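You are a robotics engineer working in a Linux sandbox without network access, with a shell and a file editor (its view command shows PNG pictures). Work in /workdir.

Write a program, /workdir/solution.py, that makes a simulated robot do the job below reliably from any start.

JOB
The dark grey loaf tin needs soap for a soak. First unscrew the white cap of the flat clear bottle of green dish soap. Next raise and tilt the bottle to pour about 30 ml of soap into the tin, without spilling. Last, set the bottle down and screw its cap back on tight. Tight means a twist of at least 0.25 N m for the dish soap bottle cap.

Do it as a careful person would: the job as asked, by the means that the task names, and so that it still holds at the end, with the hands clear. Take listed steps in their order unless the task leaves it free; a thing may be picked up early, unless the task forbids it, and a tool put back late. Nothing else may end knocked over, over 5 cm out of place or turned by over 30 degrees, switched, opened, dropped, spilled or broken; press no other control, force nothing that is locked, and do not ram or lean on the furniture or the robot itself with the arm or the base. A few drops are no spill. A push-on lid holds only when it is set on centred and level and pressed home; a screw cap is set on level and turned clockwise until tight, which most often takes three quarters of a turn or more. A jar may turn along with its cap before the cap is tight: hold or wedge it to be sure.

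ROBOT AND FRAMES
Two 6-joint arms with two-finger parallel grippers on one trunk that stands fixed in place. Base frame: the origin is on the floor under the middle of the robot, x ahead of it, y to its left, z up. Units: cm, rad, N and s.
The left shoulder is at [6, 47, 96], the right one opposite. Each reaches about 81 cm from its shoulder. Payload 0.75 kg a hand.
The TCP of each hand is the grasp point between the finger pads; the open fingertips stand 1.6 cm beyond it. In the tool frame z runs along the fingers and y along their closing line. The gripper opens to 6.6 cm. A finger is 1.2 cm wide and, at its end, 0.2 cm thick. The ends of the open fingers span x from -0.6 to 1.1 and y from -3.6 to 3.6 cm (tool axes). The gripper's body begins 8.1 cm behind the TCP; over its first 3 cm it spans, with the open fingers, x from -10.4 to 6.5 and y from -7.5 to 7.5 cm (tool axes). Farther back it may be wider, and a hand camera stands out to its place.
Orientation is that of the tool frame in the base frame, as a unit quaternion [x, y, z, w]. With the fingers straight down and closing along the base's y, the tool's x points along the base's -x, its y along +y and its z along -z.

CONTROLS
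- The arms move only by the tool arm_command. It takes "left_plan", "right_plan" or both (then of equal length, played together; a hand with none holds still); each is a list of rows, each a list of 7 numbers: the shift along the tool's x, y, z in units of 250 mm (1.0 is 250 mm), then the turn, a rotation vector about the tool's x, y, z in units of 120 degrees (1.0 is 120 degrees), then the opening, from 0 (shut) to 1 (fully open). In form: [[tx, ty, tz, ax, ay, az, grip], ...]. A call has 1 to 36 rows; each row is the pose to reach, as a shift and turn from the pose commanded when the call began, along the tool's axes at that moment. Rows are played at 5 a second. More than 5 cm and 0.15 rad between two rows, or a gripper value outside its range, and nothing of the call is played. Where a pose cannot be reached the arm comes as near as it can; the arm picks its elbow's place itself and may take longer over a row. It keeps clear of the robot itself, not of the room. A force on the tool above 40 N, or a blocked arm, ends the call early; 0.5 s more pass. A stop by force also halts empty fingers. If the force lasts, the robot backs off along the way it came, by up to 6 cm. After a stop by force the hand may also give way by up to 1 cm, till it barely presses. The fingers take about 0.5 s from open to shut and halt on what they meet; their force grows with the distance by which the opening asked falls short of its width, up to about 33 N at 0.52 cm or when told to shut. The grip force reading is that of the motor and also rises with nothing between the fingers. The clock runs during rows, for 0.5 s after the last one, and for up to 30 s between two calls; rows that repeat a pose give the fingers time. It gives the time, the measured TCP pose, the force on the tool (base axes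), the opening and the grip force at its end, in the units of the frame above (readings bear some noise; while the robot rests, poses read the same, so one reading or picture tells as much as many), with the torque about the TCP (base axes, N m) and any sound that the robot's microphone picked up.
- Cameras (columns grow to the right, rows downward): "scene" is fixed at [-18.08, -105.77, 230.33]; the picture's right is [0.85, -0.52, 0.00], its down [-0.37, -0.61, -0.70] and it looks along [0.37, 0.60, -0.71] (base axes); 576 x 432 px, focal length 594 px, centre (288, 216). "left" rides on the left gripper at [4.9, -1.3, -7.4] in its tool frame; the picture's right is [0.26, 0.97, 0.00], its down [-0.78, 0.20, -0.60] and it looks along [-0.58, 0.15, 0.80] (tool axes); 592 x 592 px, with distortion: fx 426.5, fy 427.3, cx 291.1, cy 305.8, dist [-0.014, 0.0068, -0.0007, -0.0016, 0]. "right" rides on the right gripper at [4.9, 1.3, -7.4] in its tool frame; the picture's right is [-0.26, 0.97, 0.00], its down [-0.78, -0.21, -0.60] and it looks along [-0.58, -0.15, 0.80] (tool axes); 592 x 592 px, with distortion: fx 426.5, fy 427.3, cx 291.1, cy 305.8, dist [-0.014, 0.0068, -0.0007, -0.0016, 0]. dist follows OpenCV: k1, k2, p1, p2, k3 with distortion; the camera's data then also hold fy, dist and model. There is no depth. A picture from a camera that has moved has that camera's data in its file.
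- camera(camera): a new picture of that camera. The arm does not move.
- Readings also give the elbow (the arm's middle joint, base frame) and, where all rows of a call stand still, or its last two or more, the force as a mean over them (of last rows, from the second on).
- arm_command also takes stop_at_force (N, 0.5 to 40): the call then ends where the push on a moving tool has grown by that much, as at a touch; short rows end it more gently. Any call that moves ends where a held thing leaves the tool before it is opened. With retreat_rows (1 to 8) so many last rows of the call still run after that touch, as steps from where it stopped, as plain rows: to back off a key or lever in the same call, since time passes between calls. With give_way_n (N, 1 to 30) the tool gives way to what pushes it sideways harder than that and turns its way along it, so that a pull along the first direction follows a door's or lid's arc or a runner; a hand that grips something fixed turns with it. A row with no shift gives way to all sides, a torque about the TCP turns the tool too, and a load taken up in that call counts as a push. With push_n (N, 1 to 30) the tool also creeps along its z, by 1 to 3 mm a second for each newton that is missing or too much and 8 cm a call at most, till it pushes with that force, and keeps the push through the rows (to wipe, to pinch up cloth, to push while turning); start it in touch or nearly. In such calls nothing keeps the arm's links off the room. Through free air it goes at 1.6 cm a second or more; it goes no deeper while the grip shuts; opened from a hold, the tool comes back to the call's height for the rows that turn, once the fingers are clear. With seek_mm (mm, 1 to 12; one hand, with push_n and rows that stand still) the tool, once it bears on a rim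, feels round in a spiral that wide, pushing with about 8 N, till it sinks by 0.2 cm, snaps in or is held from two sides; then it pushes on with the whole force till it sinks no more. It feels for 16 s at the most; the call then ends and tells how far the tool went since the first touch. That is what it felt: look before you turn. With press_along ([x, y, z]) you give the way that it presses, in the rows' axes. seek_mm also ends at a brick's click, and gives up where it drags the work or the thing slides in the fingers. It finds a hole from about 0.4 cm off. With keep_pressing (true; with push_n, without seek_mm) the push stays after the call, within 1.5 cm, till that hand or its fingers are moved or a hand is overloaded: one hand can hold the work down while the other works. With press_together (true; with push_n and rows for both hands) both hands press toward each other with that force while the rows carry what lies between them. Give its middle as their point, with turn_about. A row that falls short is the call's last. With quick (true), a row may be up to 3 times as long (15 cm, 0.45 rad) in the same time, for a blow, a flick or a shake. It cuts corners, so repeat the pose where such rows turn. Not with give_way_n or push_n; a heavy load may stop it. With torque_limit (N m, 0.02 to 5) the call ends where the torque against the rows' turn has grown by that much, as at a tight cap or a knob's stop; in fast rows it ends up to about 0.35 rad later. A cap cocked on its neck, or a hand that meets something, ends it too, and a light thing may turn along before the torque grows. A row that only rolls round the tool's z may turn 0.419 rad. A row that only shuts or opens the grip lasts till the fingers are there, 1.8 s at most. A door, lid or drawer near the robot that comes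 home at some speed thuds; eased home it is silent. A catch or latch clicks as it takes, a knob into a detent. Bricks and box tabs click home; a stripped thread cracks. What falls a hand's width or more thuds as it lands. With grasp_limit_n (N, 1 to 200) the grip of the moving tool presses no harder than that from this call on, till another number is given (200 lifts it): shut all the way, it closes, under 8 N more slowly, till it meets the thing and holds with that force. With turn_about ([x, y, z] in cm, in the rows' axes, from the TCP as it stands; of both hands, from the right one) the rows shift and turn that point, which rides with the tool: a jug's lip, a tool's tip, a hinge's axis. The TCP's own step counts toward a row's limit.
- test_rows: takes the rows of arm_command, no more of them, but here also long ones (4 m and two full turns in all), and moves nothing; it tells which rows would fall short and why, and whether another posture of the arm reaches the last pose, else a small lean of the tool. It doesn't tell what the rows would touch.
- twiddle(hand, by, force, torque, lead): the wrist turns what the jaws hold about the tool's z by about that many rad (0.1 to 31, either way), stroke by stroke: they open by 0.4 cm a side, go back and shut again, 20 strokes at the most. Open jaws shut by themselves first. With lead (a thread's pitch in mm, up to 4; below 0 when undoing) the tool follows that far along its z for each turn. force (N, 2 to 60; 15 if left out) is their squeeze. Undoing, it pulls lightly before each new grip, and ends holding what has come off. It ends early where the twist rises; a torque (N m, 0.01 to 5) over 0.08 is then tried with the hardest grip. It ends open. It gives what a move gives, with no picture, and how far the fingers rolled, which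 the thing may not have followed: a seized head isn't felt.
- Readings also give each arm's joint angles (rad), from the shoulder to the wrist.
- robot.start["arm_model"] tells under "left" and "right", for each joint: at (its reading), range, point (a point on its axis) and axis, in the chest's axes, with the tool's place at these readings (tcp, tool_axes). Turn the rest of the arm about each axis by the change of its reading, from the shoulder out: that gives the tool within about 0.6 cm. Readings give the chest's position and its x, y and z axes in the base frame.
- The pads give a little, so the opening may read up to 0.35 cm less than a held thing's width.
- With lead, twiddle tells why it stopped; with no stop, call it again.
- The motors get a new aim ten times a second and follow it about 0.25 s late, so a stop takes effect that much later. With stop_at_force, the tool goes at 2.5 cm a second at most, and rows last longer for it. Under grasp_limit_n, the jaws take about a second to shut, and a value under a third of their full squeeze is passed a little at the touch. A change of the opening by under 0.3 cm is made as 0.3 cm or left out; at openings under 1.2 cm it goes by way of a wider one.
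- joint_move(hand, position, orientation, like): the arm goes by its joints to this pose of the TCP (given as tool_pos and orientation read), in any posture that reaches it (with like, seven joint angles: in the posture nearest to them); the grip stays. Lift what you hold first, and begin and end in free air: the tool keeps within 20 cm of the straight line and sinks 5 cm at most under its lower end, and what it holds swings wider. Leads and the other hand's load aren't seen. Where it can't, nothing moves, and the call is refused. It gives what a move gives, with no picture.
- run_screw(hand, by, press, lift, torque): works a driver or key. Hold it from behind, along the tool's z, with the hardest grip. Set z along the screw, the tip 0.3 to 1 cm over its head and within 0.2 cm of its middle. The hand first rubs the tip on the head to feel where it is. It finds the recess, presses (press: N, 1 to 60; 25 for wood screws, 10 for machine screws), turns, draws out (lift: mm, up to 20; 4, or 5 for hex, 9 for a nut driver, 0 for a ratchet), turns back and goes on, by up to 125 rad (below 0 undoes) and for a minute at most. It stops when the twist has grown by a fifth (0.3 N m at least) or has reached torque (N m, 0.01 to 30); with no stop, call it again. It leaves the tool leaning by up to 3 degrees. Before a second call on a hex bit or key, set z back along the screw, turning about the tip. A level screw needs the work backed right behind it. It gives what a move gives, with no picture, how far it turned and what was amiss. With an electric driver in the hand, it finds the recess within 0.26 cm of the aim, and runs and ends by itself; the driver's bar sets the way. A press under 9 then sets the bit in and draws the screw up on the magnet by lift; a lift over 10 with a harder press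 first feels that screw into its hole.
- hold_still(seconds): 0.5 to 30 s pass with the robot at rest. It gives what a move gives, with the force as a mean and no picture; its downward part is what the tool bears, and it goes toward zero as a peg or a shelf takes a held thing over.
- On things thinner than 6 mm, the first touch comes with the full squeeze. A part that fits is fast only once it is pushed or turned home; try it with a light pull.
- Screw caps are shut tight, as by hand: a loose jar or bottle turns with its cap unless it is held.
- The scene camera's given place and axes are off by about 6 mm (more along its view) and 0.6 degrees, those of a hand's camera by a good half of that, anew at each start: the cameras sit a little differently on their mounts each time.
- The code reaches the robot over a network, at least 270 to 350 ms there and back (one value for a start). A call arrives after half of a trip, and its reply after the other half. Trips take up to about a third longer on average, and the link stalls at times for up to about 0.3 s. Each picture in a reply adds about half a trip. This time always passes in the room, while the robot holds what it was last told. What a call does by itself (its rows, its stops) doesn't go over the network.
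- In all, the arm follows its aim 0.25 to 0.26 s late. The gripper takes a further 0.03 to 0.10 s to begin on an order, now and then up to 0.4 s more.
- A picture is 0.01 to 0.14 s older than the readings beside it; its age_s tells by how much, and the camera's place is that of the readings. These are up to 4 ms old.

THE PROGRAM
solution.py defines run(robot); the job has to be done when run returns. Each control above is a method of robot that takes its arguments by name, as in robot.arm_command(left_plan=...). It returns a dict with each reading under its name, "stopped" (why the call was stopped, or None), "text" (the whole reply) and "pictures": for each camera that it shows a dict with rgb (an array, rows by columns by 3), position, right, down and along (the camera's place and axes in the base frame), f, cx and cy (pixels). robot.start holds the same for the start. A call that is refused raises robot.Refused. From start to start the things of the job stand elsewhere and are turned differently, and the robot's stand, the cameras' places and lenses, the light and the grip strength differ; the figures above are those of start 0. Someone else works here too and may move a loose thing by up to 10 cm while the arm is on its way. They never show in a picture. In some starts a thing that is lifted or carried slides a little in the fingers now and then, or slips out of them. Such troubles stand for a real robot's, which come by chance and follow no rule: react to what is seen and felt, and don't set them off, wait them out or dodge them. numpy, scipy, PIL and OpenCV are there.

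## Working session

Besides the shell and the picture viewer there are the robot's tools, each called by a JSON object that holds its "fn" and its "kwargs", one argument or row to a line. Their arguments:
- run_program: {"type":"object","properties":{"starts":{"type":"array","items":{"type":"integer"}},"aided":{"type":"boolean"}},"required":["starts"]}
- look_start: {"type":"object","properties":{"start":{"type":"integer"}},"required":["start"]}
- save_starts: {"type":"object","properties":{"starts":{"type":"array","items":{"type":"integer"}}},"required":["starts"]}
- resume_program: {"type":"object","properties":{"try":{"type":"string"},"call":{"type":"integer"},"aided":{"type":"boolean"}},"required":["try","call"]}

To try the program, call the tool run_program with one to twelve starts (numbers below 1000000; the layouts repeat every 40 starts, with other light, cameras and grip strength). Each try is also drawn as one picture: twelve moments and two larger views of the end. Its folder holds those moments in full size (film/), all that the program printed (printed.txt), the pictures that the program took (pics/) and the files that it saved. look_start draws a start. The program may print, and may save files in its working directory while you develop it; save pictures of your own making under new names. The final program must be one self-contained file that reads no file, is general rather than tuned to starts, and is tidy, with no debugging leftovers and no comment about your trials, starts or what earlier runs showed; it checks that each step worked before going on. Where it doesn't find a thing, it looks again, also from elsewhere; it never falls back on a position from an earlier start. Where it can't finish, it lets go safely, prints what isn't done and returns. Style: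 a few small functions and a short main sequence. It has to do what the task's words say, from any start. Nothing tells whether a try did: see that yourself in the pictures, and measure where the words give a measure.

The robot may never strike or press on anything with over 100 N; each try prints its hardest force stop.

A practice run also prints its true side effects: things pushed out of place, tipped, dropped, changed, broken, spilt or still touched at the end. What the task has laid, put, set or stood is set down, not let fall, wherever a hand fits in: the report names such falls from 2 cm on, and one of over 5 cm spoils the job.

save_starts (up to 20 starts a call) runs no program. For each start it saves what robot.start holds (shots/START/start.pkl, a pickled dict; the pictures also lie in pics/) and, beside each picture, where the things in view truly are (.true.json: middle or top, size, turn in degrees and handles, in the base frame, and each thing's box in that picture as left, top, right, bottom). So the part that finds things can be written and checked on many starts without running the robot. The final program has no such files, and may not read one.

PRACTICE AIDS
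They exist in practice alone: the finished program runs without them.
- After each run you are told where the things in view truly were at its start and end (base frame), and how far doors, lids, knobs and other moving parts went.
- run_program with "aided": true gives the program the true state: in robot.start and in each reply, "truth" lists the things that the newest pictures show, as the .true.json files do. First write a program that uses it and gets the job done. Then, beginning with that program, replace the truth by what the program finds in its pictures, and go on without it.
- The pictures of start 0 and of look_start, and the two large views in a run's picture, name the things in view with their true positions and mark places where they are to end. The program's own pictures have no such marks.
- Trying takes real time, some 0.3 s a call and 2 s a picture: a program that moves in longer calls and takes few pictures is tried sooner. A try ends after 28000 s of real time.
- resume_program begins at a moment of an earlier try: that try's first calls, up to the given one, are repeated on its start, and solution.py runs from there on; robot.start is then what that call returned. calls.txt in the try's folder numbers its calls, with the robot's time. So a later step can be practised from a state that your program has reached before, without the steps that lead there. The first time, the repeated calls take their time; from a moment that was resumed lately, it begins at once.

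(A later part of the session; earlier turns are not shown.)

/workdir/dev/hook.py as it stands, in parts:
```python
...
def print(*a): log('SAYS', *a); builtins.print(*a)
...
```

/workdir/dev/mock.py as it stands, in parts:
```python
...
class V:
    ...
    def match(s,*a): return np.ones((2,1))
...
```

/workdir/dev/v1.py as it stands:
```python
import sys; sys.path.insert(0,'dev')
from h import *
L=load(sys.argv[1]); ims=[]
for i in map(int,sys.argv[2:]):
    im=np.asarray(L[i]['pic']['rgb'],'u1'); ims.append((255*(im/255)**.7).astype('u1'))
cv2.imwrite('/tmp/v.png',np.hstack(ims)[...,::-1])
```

{"fn": "run_program", "kwargs": {
  "starts": [80,81,82,84,85,88,90,93,94,98,99,100],
  "aided": true
}}

```text
start 80: the program ran to its end; ended at 471 s after 212 calls; force stops 0; side effects: none; picture: runs/042_start80/film.png
truly, at the start (base frame, cm): dish soap bottle middle [58.4, -13.4, 100.7], turned 140.0 degrees; loaf tin middle [57.4, 20.9, 93.5], turned 9.0 degrees; dish brush middle [37.0, 75.0, 92.0], turned -90.0 degrees; porridge bowl middle [65.5, 38.5, 93.4], turned -90.0 degrees; dish soap bottle cap middle [58.4, -13.4, 110.8], turned 140.0 degrees
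truly, at the end (base frame, cm): dish soap bottle middle [36.8, 19.8, 100.7], turned -120.0 degrees; loaf tin middle [57.4, 20.9, 93.5], turned 9.0 degrees; dish soap bottle cap middle [36.8, 19.8, 110.8], turned -71.0 degrees
truly, parts that move: tap lever turns from 0 (shut) to 26 (open) degrees: 0 at the start, 0 to 0 on the way, 0 at the end; tap temperature collar turns from 0 (shut) to 88 (open) degrees: -0 at the start, -0 to -0 on the way, -0 at the end; tap spout turns from 0 (shut) to -70 (open) degrees: 0 at the start, 0 to 0 on the way, 0 at the end; top drawer slides from 0 (shut) to 420 (open) mm: 0 at the start, 0 to 0 on the way, 0 at the end
About 27 ml of 30 ml are in the tin; the cap is tight.

start 81: the program ran to its end; ended at 426 s after 192 calls; force stops 0; side effects: none; picture: runs/042_start81/film.png
truly, at the start (base frame, cm): dish soap bottle middle [48.3, -7.8, 100.7], turned 42.0 degrees; loaf tin middle [53.1, 14.1, 93.5], turned -82.0 degrees; porridge bowl middle [60.5, 43.5, 93.4], turned -90.0 degrees; dish brush middle [32.0, 80.0, 92.0], turned -90.0 degrees; used fork middle [60.0, 56.0, 91.1], turned -6.0 degrees; dish soap bottle cap middle [48.3, -7.8, 110.8], turned 42.0 degrees; greasy spoon middle [60.0, 61.0, 90.9], turned 3.0 degrees; mug of coffee middle [59.0, 71.5, 94.7], turned -120.0 degrees
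truly, at the end (base frame, cm): dish soap bottle middle [31.9, 20.5, 100.7], turned 67.0 degrees; loaf tin middle [53.1, 14.1, 93.5], turned -82.0 degrees; dish soap bottle cap middle [31.9, 20.5, 110.8], turned 131.0 degrees; top drawer middle [47.5, 18.4, 77.4], slid to 0.0 (shut 0.0, open 42.0); porridge bowl middle [60.5, 43.5, 93.4], turned -90.0 degrees
truly, parts that move: top drawer slides from 0 (shut) to 420 (open) mm: 0 at the start, 0 to 0 on the way, 0 at the end; second drawer slides from 0 (shut) to 420 (open) mm: 0 at the start, 0 to 0 on the way, 0 at the end; spray bottle trigger turns from 0 (shut) to 20 (open) degrees: -0 at the start, -0 to -0 on the way, -0 at the end
About 30 ml of 30 ml are in the tin; the cap is tight.

start 82: the program ran to its end; ended at 460 s after 204 calls; force stops 0; side effects: none; picture: runs/042_start82/film.png
truly, at the start (base frame, cm): dish soap bottle middle [58.8, -12.9, 100.7], turned -6.0 degrees; loaf tin middle [52.0, 17.0, 93.5], turned -90.0 degrees; dish brush middle [32.0, 75.0, 92.0], turned -90.0 degrees; porridge bowl middle [60.5, 38.5, 93.4], turned -90.0 degrees; used fork middle [60.0, 51.0, 91.1], turned -6.0 degrees; mug of coffee middle [59.0, 66.5, 94.7], turned -120.0 degrees; greasy spoon middle [60.0, 56.0, 90.9], turned 3.0 degrees; dish soap bottle cap middle [58.8, -12.9, 110.8], turned -6.0 degrees
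truly, at the end (base frame, cm): dish soap bottle middle [31.5, 19.3, 100.7], turned 66.0 degrees; loaf tin middle [52.0, 17.0, 93.5], turned -90.0 degrees; dish soap bottle cap middle [31.5, 19.3, 110.8], turned 115.0 degrees; porridge bowl middle [60.5, 38.5, 93.4], turned -90.0 degrees
truly, parts that move: tap spout turns from 0 (shut) to -70 (open) degrees: 0 at the start, 0 to 0 on the way, 0 at the end; tap lever turns from 0 (shut) to 26 (open) degrees: 0 at the start, 0 to 0 on the way, 0 at the end; tap temperature collar turns from 0 (shut) to 88 (open) degrees: -0 at the start, -0 to -0 on the way, -0 at the end; top drawer slides from 0 (shut) to 420 (open) mm: 0 at the start, 0 to 0 on the way, 0 at the end; spray bottle trigger turns from 0 (shut) to 20 (open) degrees: -0 at the start, -0 to -0 on the way, -0 at the end
About 27 ml of 30 ml are in the tin; the cap is tight.

start 84: the program ran to its end; ended at 618 s after 261 calls; force stops 0; side effects: none; picture: runs/042_start84/film.png
truly, at the start (base frame, cm): dish soap bottle middle [68.7, -18.0, 100.7], turned -29.0 degrees; loaf tin middle [53.1, 8.1, 93.5], turned -80.0 degrees; dish brush middle [32.0, 70.0, 92.0], turned -90.0 degrees; mug of coffee middle [59.0, 61.5, 94.7], turned -120.0 degrees; porridge bowl middle [60.5, 33.5, 93.4], turned -90.0 degrees; used fork middle [60.0, 46.0, 91.1], turned -6.0 degrees; greasy spoon middle [60.0, 51.0, 90.9], turned 3.0 degrees; dish soap bottle cap middle [68.7, -18.0, 110.8], turned -29.0 degrees
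truly, at the end (base frame, cm): dish soap bottle middle [33.8, 21.6, 100.7], turned 69.0 degrees; loaf tin middle [53.1, 8.1, 93.5], turned -80.0 degrees; dish soap bottle cap middle [33.8, 21.6, 110.8], turned 132.0 degrees; top drawer middle [47.5, 8.4, 77.4], slid to 0.0 (shut 0.0, open 42.0); porridge bowl middle [60.5, 33.5, 93.4], turned -90.0 degrees
truly, parts that move: tap spout turns from 0 (shut) to -70 (open) degrees: 0 at the start, 0 to 0 on the way, 0 at the end; tap lever turns from 0 (shut) to 26 (open) degrees: 0 at the start, 0 to 0 on the way, 0 at the end; tap temperature collar turns from 0 (shut) to 88 (open) degrees: -0 at the start, -0 to -0 on the way, -0 at the end; spray bottle trigger turns from 0 (shut) to 20 (open) degrees: -0 at the start, -0 to -0 on the way, -0 at the end; top drawer slides from 0 (shut) to 420 (open) mm: 0 at the start, 0 to 0 on the way, 0 at the end; kettle switch turns from 0 (shut) to 14 (open) degrees: 0 at the start, 0 to 0 on the way, 0 at the end; kettle lid turns from 0 (shut) to 82 (open) degrees: -0 at the start, -0 to -0 on the way, -0 at the end
Beginning again: the right hand lost what it held
Beginning again: the right hand lost what it held
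About 32 ml of 30 ml are in the tin; the cap is tight.

start 85: the program ran to its end; ended at 463 s after 208 calls; force stops 0; side effects: none; picture: runs/042_start85/film.png
truly, at the start (base frame, cm): dish soap bottle middle [59.4, -22.9, 100.7], turned -58.0 degrees; loaf tin middle [52.6, 16.6, 93.5], turned -173.0 degrees; dish brush middle [32.0, 70.0, 92.0], turned -90.0 degrees; dish soap bottle cap middle [59.4, -22.9, 110.8], turned -58.0 degrees; mug of coffee middle [59.0, 61.5, 94.7], turned -120.0 degrees; porridge bowl middle [60.5, 33.5, 93.4], turned -90.0 degrees; used fork middle [60.0, 46.0, 91.1], turned -6.0 degrees; greasy spoon middle [60.0, 51.0, 90.9], turned 3.0 degrees
truly, at the end (base frame, cm): dish soap bottle middle [31.7, 19.0, 100.7], turned 77.0 degrees; loaf tin middle [52.6, 16.6, 93.5], turned -173.0 degrees; dish soap bottle cap middle [31.7, 19.0, 110.8], turned 125.0 degrees; top drawer middle [47.5, 8.4, 77.4], slid to 0.0 (shut 0.0, open 42.0); dish brush middle [32.0, 70.0, 92.0], turned -90.0 degrees
truly, parts that move: tap spout turns from 0 (shut) to -70 (open) degrees: 0 at the start, 0 to 0 on the way, 0 at the end; tap lever turns from 0 (shut) to 26 (open) degrees: 0 at the start, 0 to 0 on the way, 0 at the end; tap temperature collar turns from 0 (shut) to 88 (open) degrees: -0 at the start, -0 to -0 on the way, -0 at the end; top drawer slides from 0 (shut) to 420 (open) mm: 0 at the start, 0 to 0 on the way, 0 at the end; kettle switch turns from 0 (shut) to 14 (open) degrees: 0 at the start, 0 to 0 on the way, 0 at the end; kettle lid turns from 0 (shut) to 82 (open) degrees: -0 at the start, -0 to -0 on the way, -0 at the end; spray bottle trigger turns from 0 (shut) to 20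 (open) degrees: -0 at the start, -0 to -0 on the way, -0 at the end
About 28 ml of 30 ml are in the tin; the cap is tight.

start 88: the program ran to its end; ended at 453 s after 201 calls; force stops 0; side effects: none; picture: runs/042_start88/film.png
truly, at the start (base frame, cm): dish soap bottle middle [46.6, -11.1, 100.7], turned 17.0 degrees; loaf tin middle [53.4, 16.1, 93.5], turned 94.0 degrees; dish brush middle [32.0, 75.0, 92.0], turned -90.0 degrees; porridge bowl middle [60.5, 38.5, 93.4], turned -90.0 degrees; dish soap bottle cap middle [46.6, -11.1, 110.8], turned 17.0 degrees; used fork middle [60.0, 51.0, 91.1], turned -6.0 degrees; mug of coffee middle [59.0, 66.5, 94.7], turned -120.0 degrees; greasy spoon middle [60.0, 56.0, 90.9], turned 3.0 degrees
truly, at the end (base frame, cm): dish soap bottle middle [31.5, 19.2, 100.7], turned 69.0 degrees; loaf tin middle [53.4, 16.1, 93.5], turned 94.0 degrees; dish soap bottle cap middle [31.5, 19.2, 110.8], turned 123.0 degrees; top drawer middle [47.5, 13.4, 77.4], slid to 0.0 (shut 0.0, open 42.0); porridge bowl middle [60.5, 38.5, 93.4], turned -90.0 degrees
truly, parts that move: top drawer slides from 0 (shut) to 420 (open) mm: 0 at the start, 0 to 0 on the way, 0 at the end; kettle switch turns from 0 (shut) to 14 (open) degrees: 0 at the start, 0 to 0 on the way, 0 at the end; spray bottle trigger turns from 0 (shut) to 20 (open) degrees: -0 at the start, -0 to -0 on the way, -0 at the end
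About 29 ml of 30 ml are in the tin; the cap is tight.

start 90: the program ran to its end; ended at 454 s after 210 calls; force stops 0; side effects: none; picture: runs/042_start90/film.png
truly, at the start (base frame, cm): dish soap bottle middle [60.2, -20.9, 100.7], turned -99.0 degrees; loaf tin middle [57.6, 16.0, 93.5], turned 179.0 degrees; dish brush middle [32.0, 70.0, 92.0], turned -90.0 degrees; mug of coffee middle [59.0, 61.5, 94.7], turned -120.0 degrees; dish soap bottle cap middle [60.2, -20.9, 110.8], turned -99.0 degrees; porridge bowl middle [60.5, 33.5, 93.4], turned -90.0 degrees; used fork middle [60.0, 46.0, 91.1], turned -6.0 degrees; greasy spoon middle [60.0, 51.0, 90.9], turned 3.0 degrees
truly, at the end (base frame, cm): dish soap bottle middle [32.3, 20.8, 100.7], turned -112.0 degrees; loaf tin middle [57.6, 16.0, 93.5], turned 179.0 degrees; dish soap bottle cap middle [32.3, 20.8, 110.8], turned -76.0 degrees; top drawer middle [47.5, 8.4, 77.4], slid to 0.0 (shut 0.0, open 42.0); dish brush middle [32.0, 70.0, 92.0], turned -90.0 degrees
truly, parts that move: tap lever turns from 0 (shut) to 26 (open) degrees: 0 at the start, 0 to 0 on the way, 0 at the end; tap temperature collar turns from 0 (shut) to 88 (open) degrees: -0 at the start, -0 to -0 on the way, -0 at the end; top drawer slides from 0 (shut) to 420 (open) mm: 0 at the start, 0 to 0 on the way, 0 at the end; kettle lid turns from 0 (shut) to 82 (open) degrees: -0 at the start, -0 to -0 on the way, -0 at the end; kettle switch turns from 0 (shut) to 14 (open) degrees: 0 at the start, 0 to 0 on the way, 0 at the end; spray bottle trigger turns from 0 (shut) to 20 (open) degrees: -0 at the start, -0 to -0 on the way, -0 at the end
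About 29 ml of 30 ml are in the tin; the cap is tight.

start 93: the program ran to its end; ended at 577 s after 114 calls; force stops 0; side effects: dish soap tipped; picture: runs/042_start93/film.png
truly, at the start (base frame, cm): dish soap bottle middle [66.8, -20.9, 100.7], turned 102.0 degrees; loaf tin middle [59.4, 13.3, 93.5], turned 174.0 degrees; dish brush middle [32.0, 70.0, 92.0], turned -90.0 degrees; mug of coffee middle [59.0, 61.5, 94.7], turned -120.0 degrees; porridge bowl middle [60.5, 33.5, 93.4], turned -90.0 degrees; used fork middle [60.0, 46.0, 91.1], turned -6.0 degrees; greasy spoon middle [60.0, 51.0, 90.9], turned 3.0 degrees
truly, at the end (base frame, cm): dish soap bottle middle [35.3, 31.2, 92.2], turned -166.0 degrees; loaf tin middle [59.4, 13.3, 93.5], turned 174.0 degrees; dish brush middle [32.0, 70.0, 92.0], turned -90.0 degrees; dish soap bottle cap middle [37.8, 21.4, 92.1], turned -166.0 degrees; used mug middle [71.0, -3.5, 94.7], turned -140.0 degrees; mug of coffee middle [59.0, 61.5, 94.7], turned -120.0 degrees
truly, parts that move: tap spout turns from 0 (shut) to -70 (open) degrees: 0 at the start, 0 to 0 on the way, 0 at the end; tap lever turns from 0 (shut) to 26 (open) degrees: 0 at the start, 0 to 0 on the way, 0 at the end; tap temperature collar turns from 0 (shut) to 88 (open) degrees: -0 at the start, -0 to -0 on the way, -0 at the end; spray bottle trigger turns from 0 (shut) to 20 (open) degrees: -0 at the start, -0 to -0 on the way, -0 at the end; top drawer slides from 0 (shut) to 420 (open) mm: 0 at the start, 0 to 0 on the way, 0 at the end
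Beginning again: the left hand doesn't see the bottle
Beginning again: the right hand missed the cap
The job is not finished: the bottle is not to be seen
About 0 ml of 30 ml are in the tin; the cap is tight.

start 94: the program ran to its end; ended at 467 s after 211 calls; force stops 0; side effects: none; picture: runs/042_start94/film.png
truly, at the start (base frame, cm): dish soap bottle middle [53.7, -13.3, 100.7], turned -65.0 degrees; loaf tin middle [51.3, 12.3, 93.5], turned -77.0 degrees; dish brush middle [32.0, 75.0, 92.0], turned -90.0 degrees; porridge bowl middle [60.5, 38.5, 93.4], turned -90.0 degrees; used fork middle [60.0, 51.0, 91.1], turned -6.0 degrees; dish soap bottle cap middle [53.7, -13.3, 110.8], turned -65.0 degrees; mug of coffee middle [59.0, 66.5, 94.7], turned -120.0 degrees; greasy spoon middle [60.0, 56.0, 90.9], turned 3.0 degrees
truly, at the end (base frame, cm): dish soap bottle middle [34.6, 19.6, 100.7], turned -107.0 degrees; loaf tin middle [51.3, 12.3, 93.5], turned -77.0 degrees; dish soap bottle cap middle [34.6, 19.6, 110.8], turned -52.0 degrees; top drawer middle [47.5, 13.4, 77.4], slid to 0.0 (shut 0.0, open 42.0); dish brush middle [32.0, 75.0, 92.0], turned -90.0 degrees; used mug middle [71.0, 1.5, 94.7], turned -140.0 degrees; porridge bowl middle [60.5, 38.5, 93.4], turned -90.0 degrees
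truly, parts that move: tap lever turns from 0 (shut) to 26 (open) degrees: 0 at the start, 0 to 0 on the way, 0 at the end; top drawer slides from 0 (shut) to 420 (open) mm: 0 at the start, 0 to 0 on the way, 0 at the end; tap temperature collar turns from 0 (shut) to 88 (open) degrees: -0 at the start, -0 to -0 on the way, -0 at the end; second drawer slides from 0 (shut) to 420 (open) mm: 0 at the start, 0 to 0 on the way, 0 at the end; kettle switch turns from 0 (shut) to 14 (open) degrees: 0 at the start, 0 to 0 on the way, 0 at the end; spray bottle trigger turns from 0 (shut) to 20 (open) degrees: -0 at the start, -0 to -0 on the way, -0 at the end
About 28 ml of 30 ml are in the tin; the cap is tight.

start 98: the program ran to its end; ended at 455 s after 199 calls; force stops 0; side effects: none; picture: runs/042_start98/film.png
truly, at the start (base frame, cm): dish soap bottle middle [55.1, -20.2, 100.7], turned 110.0 degrees; loaf tin middle [52.1, 14.4, 93.5], turned 15.0 degrees; dish brush middle [32.0, 70.0, 92.0], turned -90.0 degrees; dish soap bottle cap middle [55.1, -20.2, 110.8], turned 110.0 degrees; mug of coffee middle [59.0, 61.5, 94.7], turned -120.0 degrees; porridge bowl middle [60.5, 33.5, 93.4], turned -90.0 degrees; used fork middle [60.0, 46.0, 91.1], turned -6.0 degrees; greasy spoon middle [60.0, 51.0, 90.9], turned 3.0 degrees
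truly, at the end (base frame, cm): dish soap bottle middle [32.0, 20.5, 100.7], turned 75.0 degrees; loaf tin middle [52.1, 14.4, 93.5], turned 15.0 degrees; dish soap bottle cap middle [32.0, 20.5, 110.8], turned 128.0 degrees; top drawer middle [47.5, 8.4, 77.4], slid to 0.0 (shut 0.0, open 42.0); dish brush middle [32.0, 70.0, 92.0], turned -90.0 degrees; porridge bowl middle [60.5, 33.5, 93.4], turned -90.0 degrees
truly, parts that move: tap spout turns from 0 (shut) to -70 (open) degrees: 0 at the start, 0 to 0 on the way, 0 at the end; tap lever turns from 0 (shut) to 26 (open) degrees: 0 at the start, 0 to 0 on the way, 0 at the end; tap temperature collar turns from 0 (shut) to 88 (open) degrees: -0 at the start, -0 to -0 on the way, -0 at the end; top drawer slides from 0 (shut) to 420 (open) mm: 0 at the start, 0 to 0 on the way, 0 at the end; spray bottle trigger turns from 0 (shut) to 20 (open) degrees: -0 at the start, -0 to -0 on the way, -0 at the end; kettle switch turns from 0 (shut) to 14 (open) degrees: 0 at the start, 0 to 0 on the way, 0 at the end
About 29 ml of 30 ml are in the tin; the cap is tight.

start 99: the program ran to its end; ended at 448 s after 198 calls; force stops 0; side effects: none; picture: runs/042_start99/film.png
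truly, at the start (base frame, cm): dish soap bottle middle [67.4, -11.6, 100.7], turned -53.0 degrees; loaf tin middle [56.1, 20.5, 93.5], turned -170.0 degrees; dish brush middle [37.0, 75.0, 92.0], turned -90.0 degrees; porridge bowl middle [65.5, 38.5, 93.4], turned -90.0 degrees
truly, at the end (base frame, cm): dish soap bottle middle [38.7, 20.4, 100.7], turned 62.0 degrees; loaf tin middle [56.1, 20.5, 93.5], turned -170.0 degrees; dish soap bottle cap middle [38.7, 20.4, 110.8], turned 113.0 degrees; top drawer middle [52.5, 13.4, 77.4], slid to 0.0 (shut 0.0, open 42.0); dish brush middle [37.0, 75.0, 92.0], turned -90.0 degrees
truly, parts that move: tap spout turns from 0 (shut) to -70 (open) degrees: 0 at the start, 0 to 0 on the way, 0 at the end; tap lever turns from 0 (shut) to 26 (open) degrees: 0 at the start, 0 to 0 on the way, 0 at the end; tap temperature collar turns from 0 (shut) to 88 (open) degrees: -0 at the start, -0 to -0 on the way, -0 at the end; spray bottle trigger turns from 0 (shut) to 20 (open) degrees: -0 at the start, -0 to -0 on the way, -0 at the end; top drawer slides from 0 (shut) to 420 (open) mm: 0 at the start, 0 to 0 on the way, 0 at the end; second drawer slides from 0 (shut) to 420 (open) mm: 0 at the start, 0 to 0 on the way, 0 at the end
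About 29 ml of 30 ml are in the tin; the cap is tight.

start 100: the program ran to its end; ended at 448 s after 199 calls; force stops 0; side effects: none; picture: runs/042_start100/film.png
truly, at the start (base frame, cm): dish soap bottle middle [59.6, -16.5, 100.7], turned 158.0 degrees; loaf tin middle [55.0, 22.2, 93.5], turned -177.0 degrees; dish brush middle [32.0, 75.0, 92.0], turned -90.0 degrees; porridge bowl middle [60.5, 38.5, 93.4], turned -90.0 degrees; used fork middle [60.0, 51.0, 91.1], turned -6.0 degrees; mug of coffee middle [59.0, 66.5, 94.7], turned -120.0 degrees; greasy spoon middle [60.0, 56.0, 90.9], turned 3.0 degrees; dish soap bottle cap middle [59.6, -16.5, 110.8], turned 158.0 degrees
truly, at the end (base frame, cm): dish soap bottle middle [33.0, 18.6, 100.7], turned -113.0 degrees; loaf tin middle [55.0, 22.2, 93.5], turned -177.0 degrees; dish soap bottle cap middle [33.0, 18.6, 110.8], turned -52.0 degrees; top drawer middle [47.5, 13.4, 77.4], slid to 0.0 (shut 0.0, open 42.0); dish brush middle [32.0, 75.0, 92.0], turned -90.0 degrees; porridge bowl middle [60.5, 38.5, 93.4], turned -90.0 degrees
truly, parts that move: tap spout turns from 0 (shut) to -70 (open) degrees: 0 at the start, 0 to 0 on the way, 0 at the end; tap lever turns from 0 (shut) to 26 (open) degrees: 0 at the start, 0 to 0 on the way, 0 at the end; tap temperature collar turns from 0 (shut) to 88 (open) degrees: -0 at the start, -0 to -0 on the way, -0 at the end; top drawer slides from 0 (shut) to 420 (open) mm: 0 at the start, 0 to 0 on the way, 0 at the end; kettle switch turns from 0 (shut) to 14 (open) degrees: 0 at the start, 0 to 0 on the way, 0 at the end; kettle lid turns from 0 (shut) to 82 (open) degrees: -0 at the start, -0 to -0 on the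 way, -0 at the end
About 28 ml of 30 ml are in the tin; the cap is tight.
```

```bash
cd /workdir && python dev/sum.py 042; cat dev/tail.sh; sh dev/tail.sh 042_start93 1 60 | cut -c1-230
```

```text
80 471s T.80 B.44 C.73 O.48 stir3 str3 Mz.23,.56,.6 B[36.8,19.8,100.7] y-120 t0 C[110.8] y-71 t0 | 4@PIC13; dry7 2,5,10,18,20,20,27 at[-4.9 -0.5] off[0.2 0.9] shown1.0
81 426s T.61 B.45 C.82 O.45 stir1 str2 Mz.56,.56 B[31.9,20.5,100.7] y67 t0 C[110.8] y131 t0 | dry8 5,6,10,15,18,22,22,30 at[0.7 -3.1] off[0.4 3.2] shown0.9
82 460s T.66 B.49 C.69 O.45 stir1 str2 Mz.49,.51 B[31.5,19.3,100.7] y66 t0 C[110.8] y115 t0 | 2@PIC13; dry8 6,6,11,15,17,20,27 at[-0.6 1.5] off[-0.2 -1.6] shown0.9
84 617s T.71 B.51 C.81 O.47 stir1 str2 Mz.34,.58 B[33.8,21.6,100.7] y69 t0 C[110.8] y132 t0 | STOP 22 66s r glide<fetch<open_bottle  7 (right hand): the held thing left the tool; the commanded pose is now the; "Beginning again: the right hand lost what it held"; STOP 48 148s r glide<fetch<open_bottle  7 (right hand): the held thing left the tool; the commanded pose is now the; "Beginning again: the right hand lost what it held"; dry8 4,7,12,16,19,24,26,27,32 at[-0.6 -0.1] off[0.6 -0.0] shown0.9
85 463s T.83 B.50 C.84 O.43 stir1 str4 Mz.06,.05,.58,.57 B[31.7,19.0,100.7] y77 t0 C[110.8] y125 t0 | dry7 2,5,10,13,16,21,24,28 at[2.5 -0.7] off[-1.7 -2.0] shown1.0
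88 453s T.66 B.51 C.71 O.49 stir1 str3 Mz.15,.53,.56 B[31.5,19.2,100.7] y69 t0 C[110.8] y123 t0 | dry9 13,19,23,23,29 at[-2.0 0.4] off[1.6 -1.1] shown0.9
90 454s T.84 B.43 C.80 O.45 stir1 str2 Mz.59,.61 B[32.3,20.8,100.7] y-112 t0 C[110.8] y-76 t0 | dry7 1,4,8,14,14,21,23,25,29 at[-1.4 0.4] off[0.2 -0.6] shown0.9
93 577s T.87 B.29 stir0 str1 Mz B[35.3,31.2,92.2] y-166 t90 C[92.1] y-166 t90 | 4@PIC1; 4 NONE@PIC2; 4 NONE@PIC3; 4 NONE@PIC11; "Beginning again: the left hand doesn't see the bottle"; 4@PIC12; 4 NONE@PIC13; 4 NONE@PIC14; 4 NONE@PIC15; 4@PIC16; 4@PIC17; MISS(BOTTLE 0.50 PIC18); 4@PIC18; "Beginning again: the right hand missed the cap"; 4@PIC19; 4 NONE@PIC20; 4 NONE@PIC21; 4 NONE@PIC22; 4 NONE@PIC23; 4@PIC24; 4 NONE@PIC25; "The job is not finished: the bottle is not to be seen"
94 466s T.60 B.46 C.75 O.46 stir1 str2 Mz.57,.56 B[34.6,19.6,100.7] y-107 t0 C[110.8] y-52 t0 | dry9 11,14,18,22,25,28 at[-0.6 0.0] off[0.6 -0.2] shown1.0
98 454s T.75 B.48 C.74 O.42 stir1 str2 Mz.56,.53 B[32.0,20.5,100.7] y75 t0 C[110.8] y128 t0 | dry8 5,8,13,17,21,24,29 at[-0.4 -0.0] off[0. 0.4] shown0.8
99 448s T.77 B.49 C.75 O.48 stir1 str2 Mz.52,.52 B[38.7,20.4,100.7] y62 t0 C[110.8] y113 t0 | 4@PIC13; dry8 4,8,12,16,19,24,27,29 at[-4.7 0.7] off[1.1 -0.5] shown0.9
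100 448s T.80 B.46 C.86 O.44 stir1 str3 Mz.29,.54,.54 B[33.0,18.6,100.7] y-113 t0 C[110.8] y-52 t0 | dry7 5,10,15,17,22,25,28 at[-7.0 0.1] off[1.9 1.2] shown1.0
# tail.sh RUN FROM TO
awk -v a=$2 -v b=$3 '/^[0-9]+ /{n=$1} n>=a && n<=b && !/LAG/' runs/$1/out.txt | sed -E 's/ (left|right) joints allow[^|]*\|?//; s/  */ /g; s/\[ /[/g; s/, /,/g; s/ Mz[-0-9.]*//; s/\. /,/g; s/\.\]/]/; s/<(open_bottle|close_bottle)//; s/the commanded pose is now the measured one//' | if [ -z "$4" ]; then sed 's/ q\[[^]]*\]//'; else cat; fi | cut -c1-${5:-200}
1 7s l go<overview<find_tin<pull_tin [38.3 29.01 130.55] o6.59 F[-8,5,-15] B[66.8,-20.9,100.7] y102 t0 
2 10s l go<overview<find_tin<pull_tin [37.58 24.72 134.46] o6.59 F[-4,4,-7] B[66.8,-20.9,100.7] y102 t0 
3 PIC0 left overview<find_tin<pull_tin
 FIT TIN 0.87 [59,12.76 90.26 -7.84 4.1 -4.95] err[-0.4 -0.54 0.26] yaw-2
4 20s r go<overview<find_bottle [38.23 -23.51 136.01] o6.59 F[-9,-7,-18] B[66.8,-20.9,100.7] y102 t0 C[66.8,-20.9,110.8] y102 t0 
5 21s r go<overview<find_bottle [38.27 -23.41 136.16] o6.59 F[0,-2,3] B[66.8,-20.9,100.7] y102 t0 C[66.8,-20.9,110.8] y102 t0 
6 PIC1 right overview<find_bottle
 FIT BOTTLE 0.44 [55.24 -16.03 89.03 224.36 -1.02 -2.96] err[-11.56 4.87 -0.97] yaw-58 MISS
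 SEARCH 4 
7 44s r go<close_in<from_front<find_bottle [44.86 -22.58 117.3 ] o6.59 F[11,8,5] B[66.8,-20.9,100.7] y102 t0 C[66.8,-20.9,110.8] y102 t0 
8 PIC2 right close_in<from_front<find_bottle
 FIT BOTTLE 0.39 [45.15 -10.6 91.19 16.65 6.88 -2.27] err[-21.65 10.3 1.19] yaw-85 MISS
 SEARCH 4 NONE
9 67s r go<overview<find_bottle [31.28 -17.12 134.56] o6.59 F[-6,-9,-21] B[66.8,-20.9,100.7] y102 t0 C[66.8,-20.9,110.8] y102 t0 
10 PIC3 right overview<find_bottle
 FIT BOTTLE 0.39 [58.15 -4.87 90.47 21.89 0.29 2.31] err[-8.65 16.03 0.47] yaw-80 MISS
 SEARCH 4 NONE
11 84s r go<overview<find_bottle [43.24 -31.81 136.01] o6.59 F[5,4,10] B[66.8,-20.9,100.7] y102 t0 C[66.8,-20.9,110.8] y102 t0 
12 PIC4 right overview<find_bottle
 FIT BOTTLE 0.70 [66.39 -21.15 89.61 100.56 -0.74 1.69] err[-0.41 -0.25 -0.39] yaw-1
13 94s r go<close_in<from_front<find_bottle [55.39 -26.33 117.53] o6.59 F[3,1,8] B[66.8,-20.9,100.7] y102 t0 C[66.8,-20.9,110.8] y102 t0 
14 PIC5 right close_in<from_front<find_bottle
 FIT BOTTLE 0.71 [67,-21.32 89,104.39 -0.45 0.89] err[0.2 -0.42 -1,] yaw2
15 100s r go<close_in<from_front<find_bottle [61.85 -23.52 112.83] o6.59 F[-15,-7,-1] B[66.8,-20.9,100.7] y102 t0 C[66.8,-20.9,110.8] y102 t0 
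16 PIC6 right close_in<from_front<find_bottle
 FIT BOTTLE 0.68 [67.02 -21.34 89.25 102.59 -0.41 0.99] err[0.22 -0.44 -0.75] yaw1
17 113s r go<fetch [62.28 -23.73 112.77] o6.59 F[-14,-5,-3] B[66.8,-20.9,100.7] y102 t0 C[66.8,-20.9,110.8] y102 t0 
18 114s r go<fetch [62.3 -23.74 112.8 ] o6.59 F[-11,-4,-3] B[66.8,-20.9,100.7] y102 t0 C[66.8,-20.9,110.8] y102 t0 
19 116s r go<fetch [62.94 -23.2 109.81] o6.59 F[4,3,7] B[66.8,-20.9,100.7] y102 t0 C[66.8,-20.9,110.8] y102 t0 
20 118s r go<fetch [66.95 -21.14 109.75] o6.59 F[-17,-9,-3] B[66.8,-20.9,100.7] y102 t0 C[66.8,-20.9,110.8] y102 t0 
21 119s r go<fetch [67,-21.11 109.87] o6.59 F[-10,-4,-6] B[66.8,-20.9,100.7] y102 t0 C[66.8,-20.9,110.8] y102 t0 
22 120s r fingers<fetch [67.02 -21.15 109.94] o2.87 F[-5,-2,-0] B[66.8,-20.9,100.7] y102 t1 C[66.8,-20.8,110.8] y102 t1 
23 121s r rest<fetch [67.02 -21.16 109.96] o2.87 F[-3,-2,0] B[66.8,-20.9,100.8] y102 t1 C[66.8,-20.8,110.9] y102 t1 
24 123s l go<overview<find_tin<choose_spot<fetch [37.84 24.7 134.03] o6.59 F[-2,-2,4] B[66.8,-20.9,100.7] y102 t1 C[66.8,-20.8,110.8] y102 t1 
25 PIC7 left overview<find_tin<choose_spot<fetch
 FIT TIN 0.87 [59.04 12.83 90.51 -7.8 3.98 -4.77] err[-0.36 -0.47 0.51] yaw-2
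 NOTE choose_spot spot=[30.5 19,90,] 
26 126s r go<fetch [67.25 -21.27 109.99] o2.87 F[-3,-1,-10] B[66.9,-21.1,100.8] y102 t1 C[67.0,-20.9,110.9] y102 t1 
27 127s r go<fetch [67.15 -21.52 111.3 ] o2.87 F[-1,-2,-10] B[66.9,-21.3,102.1] y101 t1 C[66.9,-21.1,112.2] y101 t1 
28 130s r glide<fetch [59.86 -15.72 111.52] o2.87 F[17,10,-0] B[59.6,-15.3,102.3] y110 t1 C[59.5,-15.2,112.4] y110 t1 
29 132s r glide<fetch [52.58 -9.84 111.75] o2.87 F[16,10,-3] B[52.3,-9.3,102.6] y118 t1 C[52.2,-9.2,112.7] y118 t1 
30 134s r glide<fetch [45.3 -3.97 111.7 ] o2.87 F[12,13,-2] B[45.0,-3.4,102.5] y127 t1 C[44.9,-3.3,112.6] y127 t1 
31 137s r go<glide<fetch [38.14 2.12 111.23] o2.87 F[-8,-13,-3] B[37.8,2.7,102.0] y135 t1 C[37.6,2.8,112.1] y135 t1 
32 139s r glide<fetch [34.48 10.53 111.12] o2.87 F[-8,-16,-2] B[34.2,11.1,102.0] y142 t1 C[34.0,11.2,112.1] y142 t1 
33 142s r go<glide<fetch [30.56 19.03 111.11] o2.87 F[-8,-23,-5] B[30.2,19.6,102.0] y148 t1 C[30.0,19.7,112.1] y148 t1 
34 144s r lower<fetch [30.46 19.05 109.89] o2.87 F[4,9,8] B[30.0,19.7,100.7] y148 t1 C[29.8,19.8,110.8] y148 t1 
35 145s r lower<fetch [30.49 19.02 109.88] o2.87 F[-2,-8,6] B[30.0,19.7,100.7] y148 t1 C[29.9,19.7,110.8] y148 t1 
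36 153s l go<park<let_go<fetch [30,44.78 122,] o6.59 F[11,-2,10] B[30.1,19.7,100.7] y148 t1 C[29.9,19.8,110.8] y148 t1 
37 156s l go<park<let_go<fetch [26.56 47.23 120.5 ] o6.59 F[10,-1,9] B[30.1,19.7,100.7] y148 t1 C[30.0,19.8,110.8] y148 t1 
38 157s r rest<withdraw<let_go<fetch [30.54 19.05 109.85] o2.87 F[3,4,0] B[30.1,19.7,100.7] y148 t1 C[29.9,19.8,110.8] y148 t1 
39 158s r fingers<withdraw<let_go<fetch [30.51 19.06 109.87] o6.55 F[4,9,1] B[30.2,19.7,100.7] y148 t0 C[30.2,19.7,110.8] y148 t0 
40 160s r go<withdraw<let_go<fetch [28.08 12.41 110.11] o6.55 F[8,19,-0] B[30.2,19.7,100.7] y148 t0 C[30.2,19.7,110.8] y148 t0 
41 162s r rest<withdraw<let_go<fetch [28.06 12.4 110.16] o6.55 F[1,5,0] B[30.2,19.7,100.7] y148 t0 C[30.2,19.7,110.8] y148 t0 
42 163s r fingers<withdraw<let_go<fetch [28.08 12.39 110.2 ] o6.55 F[1,5,-0] B[30.2,19.7,100.7] y148 t0 C[30.2,19.7,110.8] y148 t0 
43 165s r go<withdraw<let_go<fetch [25.46 4.8 110.71] o6.55 F[6,16,-0] B[30.2,19.7,100.7] y148 t0 C[30.2,19.7,110.8] y148 t0 
44 168s l go<close_in<from_above<square_up [25.53 25.32 117.58] o6.59 F[-7,8,-10] B[30.2,19.7,100.7] y148 t0 C[30.2,19.7,110.8] y148 t0 
45 PIC8 left close_in<from_above<square_up
 FIT BOTTLE 0.64 [29.07 19.72 90.86 143.27 0.26 -4.64] err[-1.13 0.02 0.86] yaw-5
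46 175s l go<close_in<from_above<square_up [29.17 19.84 115.05] o6.59 F[-8,11,-9] B[30.2,19.7,100.7] y148 t0 C[30.2,19.7,110.8] y148 t0 
47 PIC9 left close_in<from_above<square_up
 FIT BOTTLE 0.61 [29.77 19.51 90.71 141.78 0.79 -4.29] err[-0.43 -0.19 0.71] yaw-6
48 188s l go<from_above<square_up [30.03 19.35 114.91] o6.59 F[-9,9,-10] B[30.2,19.7,100.7] y148 t0 C[30.2,19.7,110.8] y148 t0 
49 PIC10 left from_above<square_up
 FIT BOTTLE 0.52 [31.01 19.02 90.7 149.84 1.03 -3.71] err[0.81 -0.68 0.7 ] yaw2
50 194s l go<grip_cap<square_up [30.74 19.25 114.57] o6.59 F[9,-10,10] B[30.2,19.7,100.7] y148 t0 C[30.2,19.7,110.8] y148 t0 
51 195s l go<grip_cap<square_up [30.58 19.33 114.53] o6.59 F[10,-9,3] B[30.2,19.7,100.7] y148 t0 C[30.2,19.7,110.8] y148 t0 
52 196s l go<grip_cap<square_up [30.52 19.39 114.69] o6.59 F[4,-5,-4] B[30.2,19.7,100.7] y148 t0 C[30.2,19.7,110.8] y148 t0 
53 198s l go<grip_cap<square_up [30.69 19.51 112.28] o6.59 F[10,-13,9] B[30.2,19.7,100.7] y148 t0 C[30.2,19.7,110.8] y148 t0 
54 199s l go<grip_cap<square_up [30.67 19.4 111.92] o6.59 F[-1,2,3] B[30.2,19.7,100.7] y148 t0 C[30.2,19.7,110.8] y148 t0 
55 201s l go<grip_cap<square_up [30.61 19.47 111.84] o6.59 F[-5,7,-7] B[30.2,19.7,100.7] y148 t0 C[30.2,19.7,110.8] y148 t0 
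56 202s l go<grip_cap<square_up [30.59 19.44 111.99] o6.59 F[-4,8,-5] B[30.2,19.7,100.7] y148 t0 C[30.2,19.7,110.8] y148 t0 
57 203s l rest<grip_cap<square_up [30.7 19.54 112.02] o6.59 F[3,-4,-0] B[30.2,19.7,100.7] y148 t0 C[30.2,19.7,110.8] y148 t0 
58 205s l fingers<grip_cap<square_up [30.72 19.56 112.04] o2.87 F[-2,2,0] B[30.3,19.7,100.7] y148 t0 C[30.3,19.6,110.8] y148 t0 
59 208s l roll<square_up [30.8 19.57 112.08] o2.87 F[4,-4,2] B[30.4,20.5,100.8] y73 t2 C[30.2,20.2,110.9] y73 t2 
60 209s l rest<withdraw<square_up [30.85 19.65 112.11] o2.87 F[-1,2,-7] B[30.5,20.6,100.8] y73 t2 C[30.3,20.2,110.9] y73 t2 
```

View /workdir/runs/042_start93/film.png

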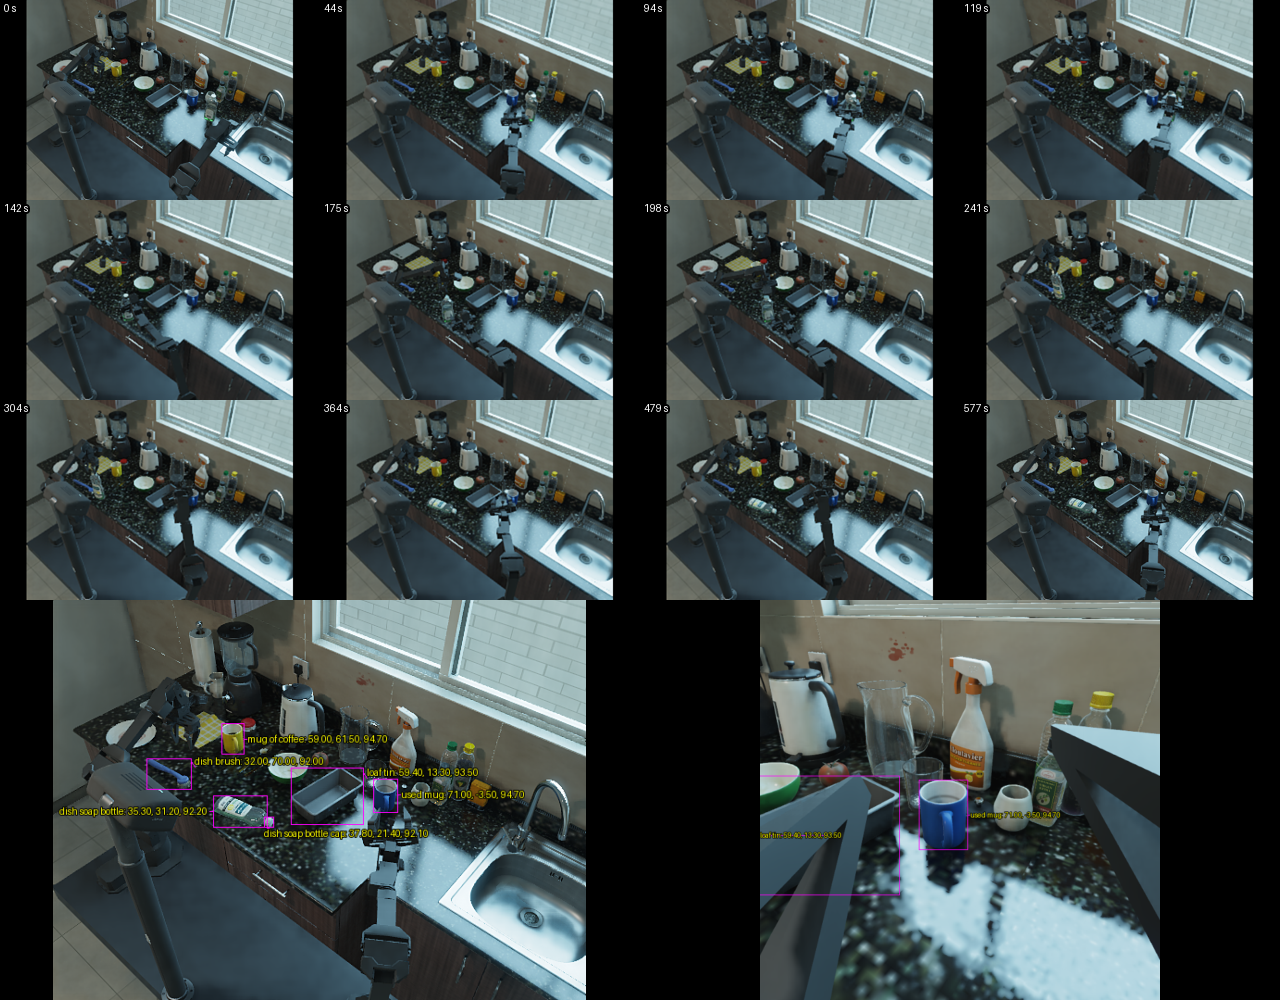

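```bash
cd /workdir && sh dev/tail.sh 042_start93 60 72 | cut -c1-200; python dev/v1.py 042_start93 10 11
```

```text
60 209s l rest<withdraw<square_up [30.85 19.65 112.11] o2.87 F[-1,2,-7] B[30.5,20.6,100.8] y73 t2 C[30.3,20.2,110.9] y73 t2 
61 210s l fingers<withdraw<square_up [30.89 19.69 112.13] o6.57 F[1,-1,-2] B[31.3,22.1,100.9] y75 t2 C[31.0,22.0,111.0] y75 t2 
62 212s l go<withdraw<square_up [30.8 19.75 115.08] o6.57 F[-9,12,-13] B[31.3,22.3,103.8] y76 t2 C[30.9,22.0,113.9] y76 t3 
63 220s l go<close_in<from_above<square_up [25.06 25.61 118.57] o6.57 F[5,-7,3] B[23.3,24.1,107.4] y-129 t3 C[23.8,24.4,117.5] y-129 t3 
64 PIC11 left close_in<from_above<square_up
 FIT BOTTLE 0.29 [32.12 19.52 90.65 335.58 -5.87 2.89] err[8.32 -4.98 -6.05] yaw-75 MISS
 SEARCH 4 NONE
SAYS Beginning again: the left hand doesn't see the bottle
65 241s l go<park<let_go [26.91 47.16 120.29] o6.57 F[10,-1,9] B[27.5,44.4,109.1] y-81 t3 C[27.4,45.0,119.2] y-81 t4 
66 242s r rest<withdraw<let_go [25.28 4.47 111.46] o6.55 F[-4,-13,-1] B[27.5,44.4,109.1] y-81 t4 C[27.4,45.1,119.2] y-81 t4 
67 244s r fingers<withdraw<let_go [25.28 4.47 111.52] o6.55 F[-4,-11,-1] B[27.5,44.4,109.1] y-81 t4 C[27.4,45.1,119.2] y-81 t4 
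68 246s r go<withdraw<let_go [22.82 -2.24 111.66] o6.55 F[5,14,1] B[27.4,44.4,109.0] y-81 t4 C[27.4,45.1,119.1] y-81 t4 
69 247s r rest<withdraw<let_go [22.82 -2.26 111.66] o6.55 F[2,0,-3] B[27.4,44.4,109.0] y-81 t4 C[27.4,45.1,119.1] y-81 t4 
70 248s r fingers<withdraw<let_go [22.82 -2.26 111.7 ] o6.55 F[1,-1,-3] B[27.4,44.4,109.0] y-81 t4 C[27.4,45.1,119.1] y-81 t4 
71 251s r go<withdraw<let_go [20.13 -9.86 111.78] o6.55 F[7,12,-2] B[27.4,44.4,109.0] y-81 t4 C[27.3,45.1,119.1] y-81 t4 
72 258s r go<overview<find_bottle [38.08 -21.49 135.66] o6.55 F[-10,-6,-20] B[27.3,44.4,109.1] y-81 t4 C[27.3,45.1,119.1] y-81 t4 
```

View /tmp/v.png

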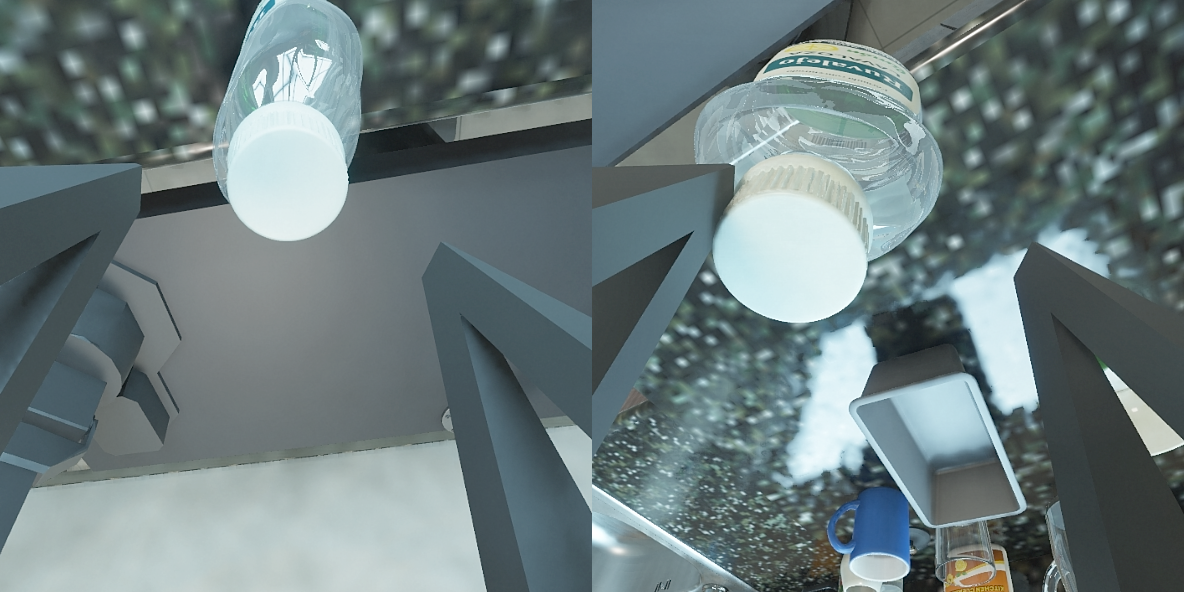

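```bash
cd /workdir && cat > dev/hooked.py <<'EOF'
import re,glob,sys
for f in sorted(glob.glob('runs/0[1-9]*/out.txt')):
    L=[l for l in open(f) if re.match(r'\d+ \d+s',l)]
    for i,l in enumerate(L):
        if ' l fingers<withdraw' in l and i+1<len(L):
            g=lambda s:[float(x) for x in re.search(r'B\[(.*?)\]',s).group(1).split(',')] if 'B[' in s else None
            a,b,c=g(L[i-1]),g(l),g(L[i+1])
            if a and (abs(a[0]-b[0])+abs(a[1]-b[1])>.7 or c[2]-a[2]>1): print(f,l.split()[0],l.split()[3],a,b,c)
EOF
python dev/hooked.py; grep -l "fingers<withdraw<square_up" runs/*/out.txt | wc -l
```

```text
runs/020_start37/out.txt 243 fingers<withdraw<let_go<close_bottle [34.7, 23.6, 100.8] [34.5, 22.9, 101.2] [34.5, 22.9, 101.2]
runs/026_start3/out.txt 53 fingers<withdraw<square_up<open_bottle [36.6, 20.5, 100.7] [37.6, 22.2, 100.7] [37.8, 22.3, 103.5]
runs/026_start39/out.txt 200 fingers<withdraw<let_go<close_bottle [37.2, 18.2, 100.8] [37.2, 18.6, 101.2] [37.7, 18.1, 102.9]
runs/042_start93/out.txt 61 fingers<withdraw<square_up<open_bottle [30.5, 20.6, 100.8] [31.3, 22.1, 100.9] [31.3, 22.3, 103.8]
runs/042_start94/out.txt 55 fingers<withdraw<square_up<open_bottle [34.1, 19.6, 100.8] [34.6, 20.0, 100.7] [34.6, 20.0, 100.7]
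runs/042_start98/out.txt 54 fingers<withdraw<square_up<open_bottle [31.4, 21.0, 100.8] [31.6, 21.5, 100.7] [31.6, 21.5, 100.7]
62
```

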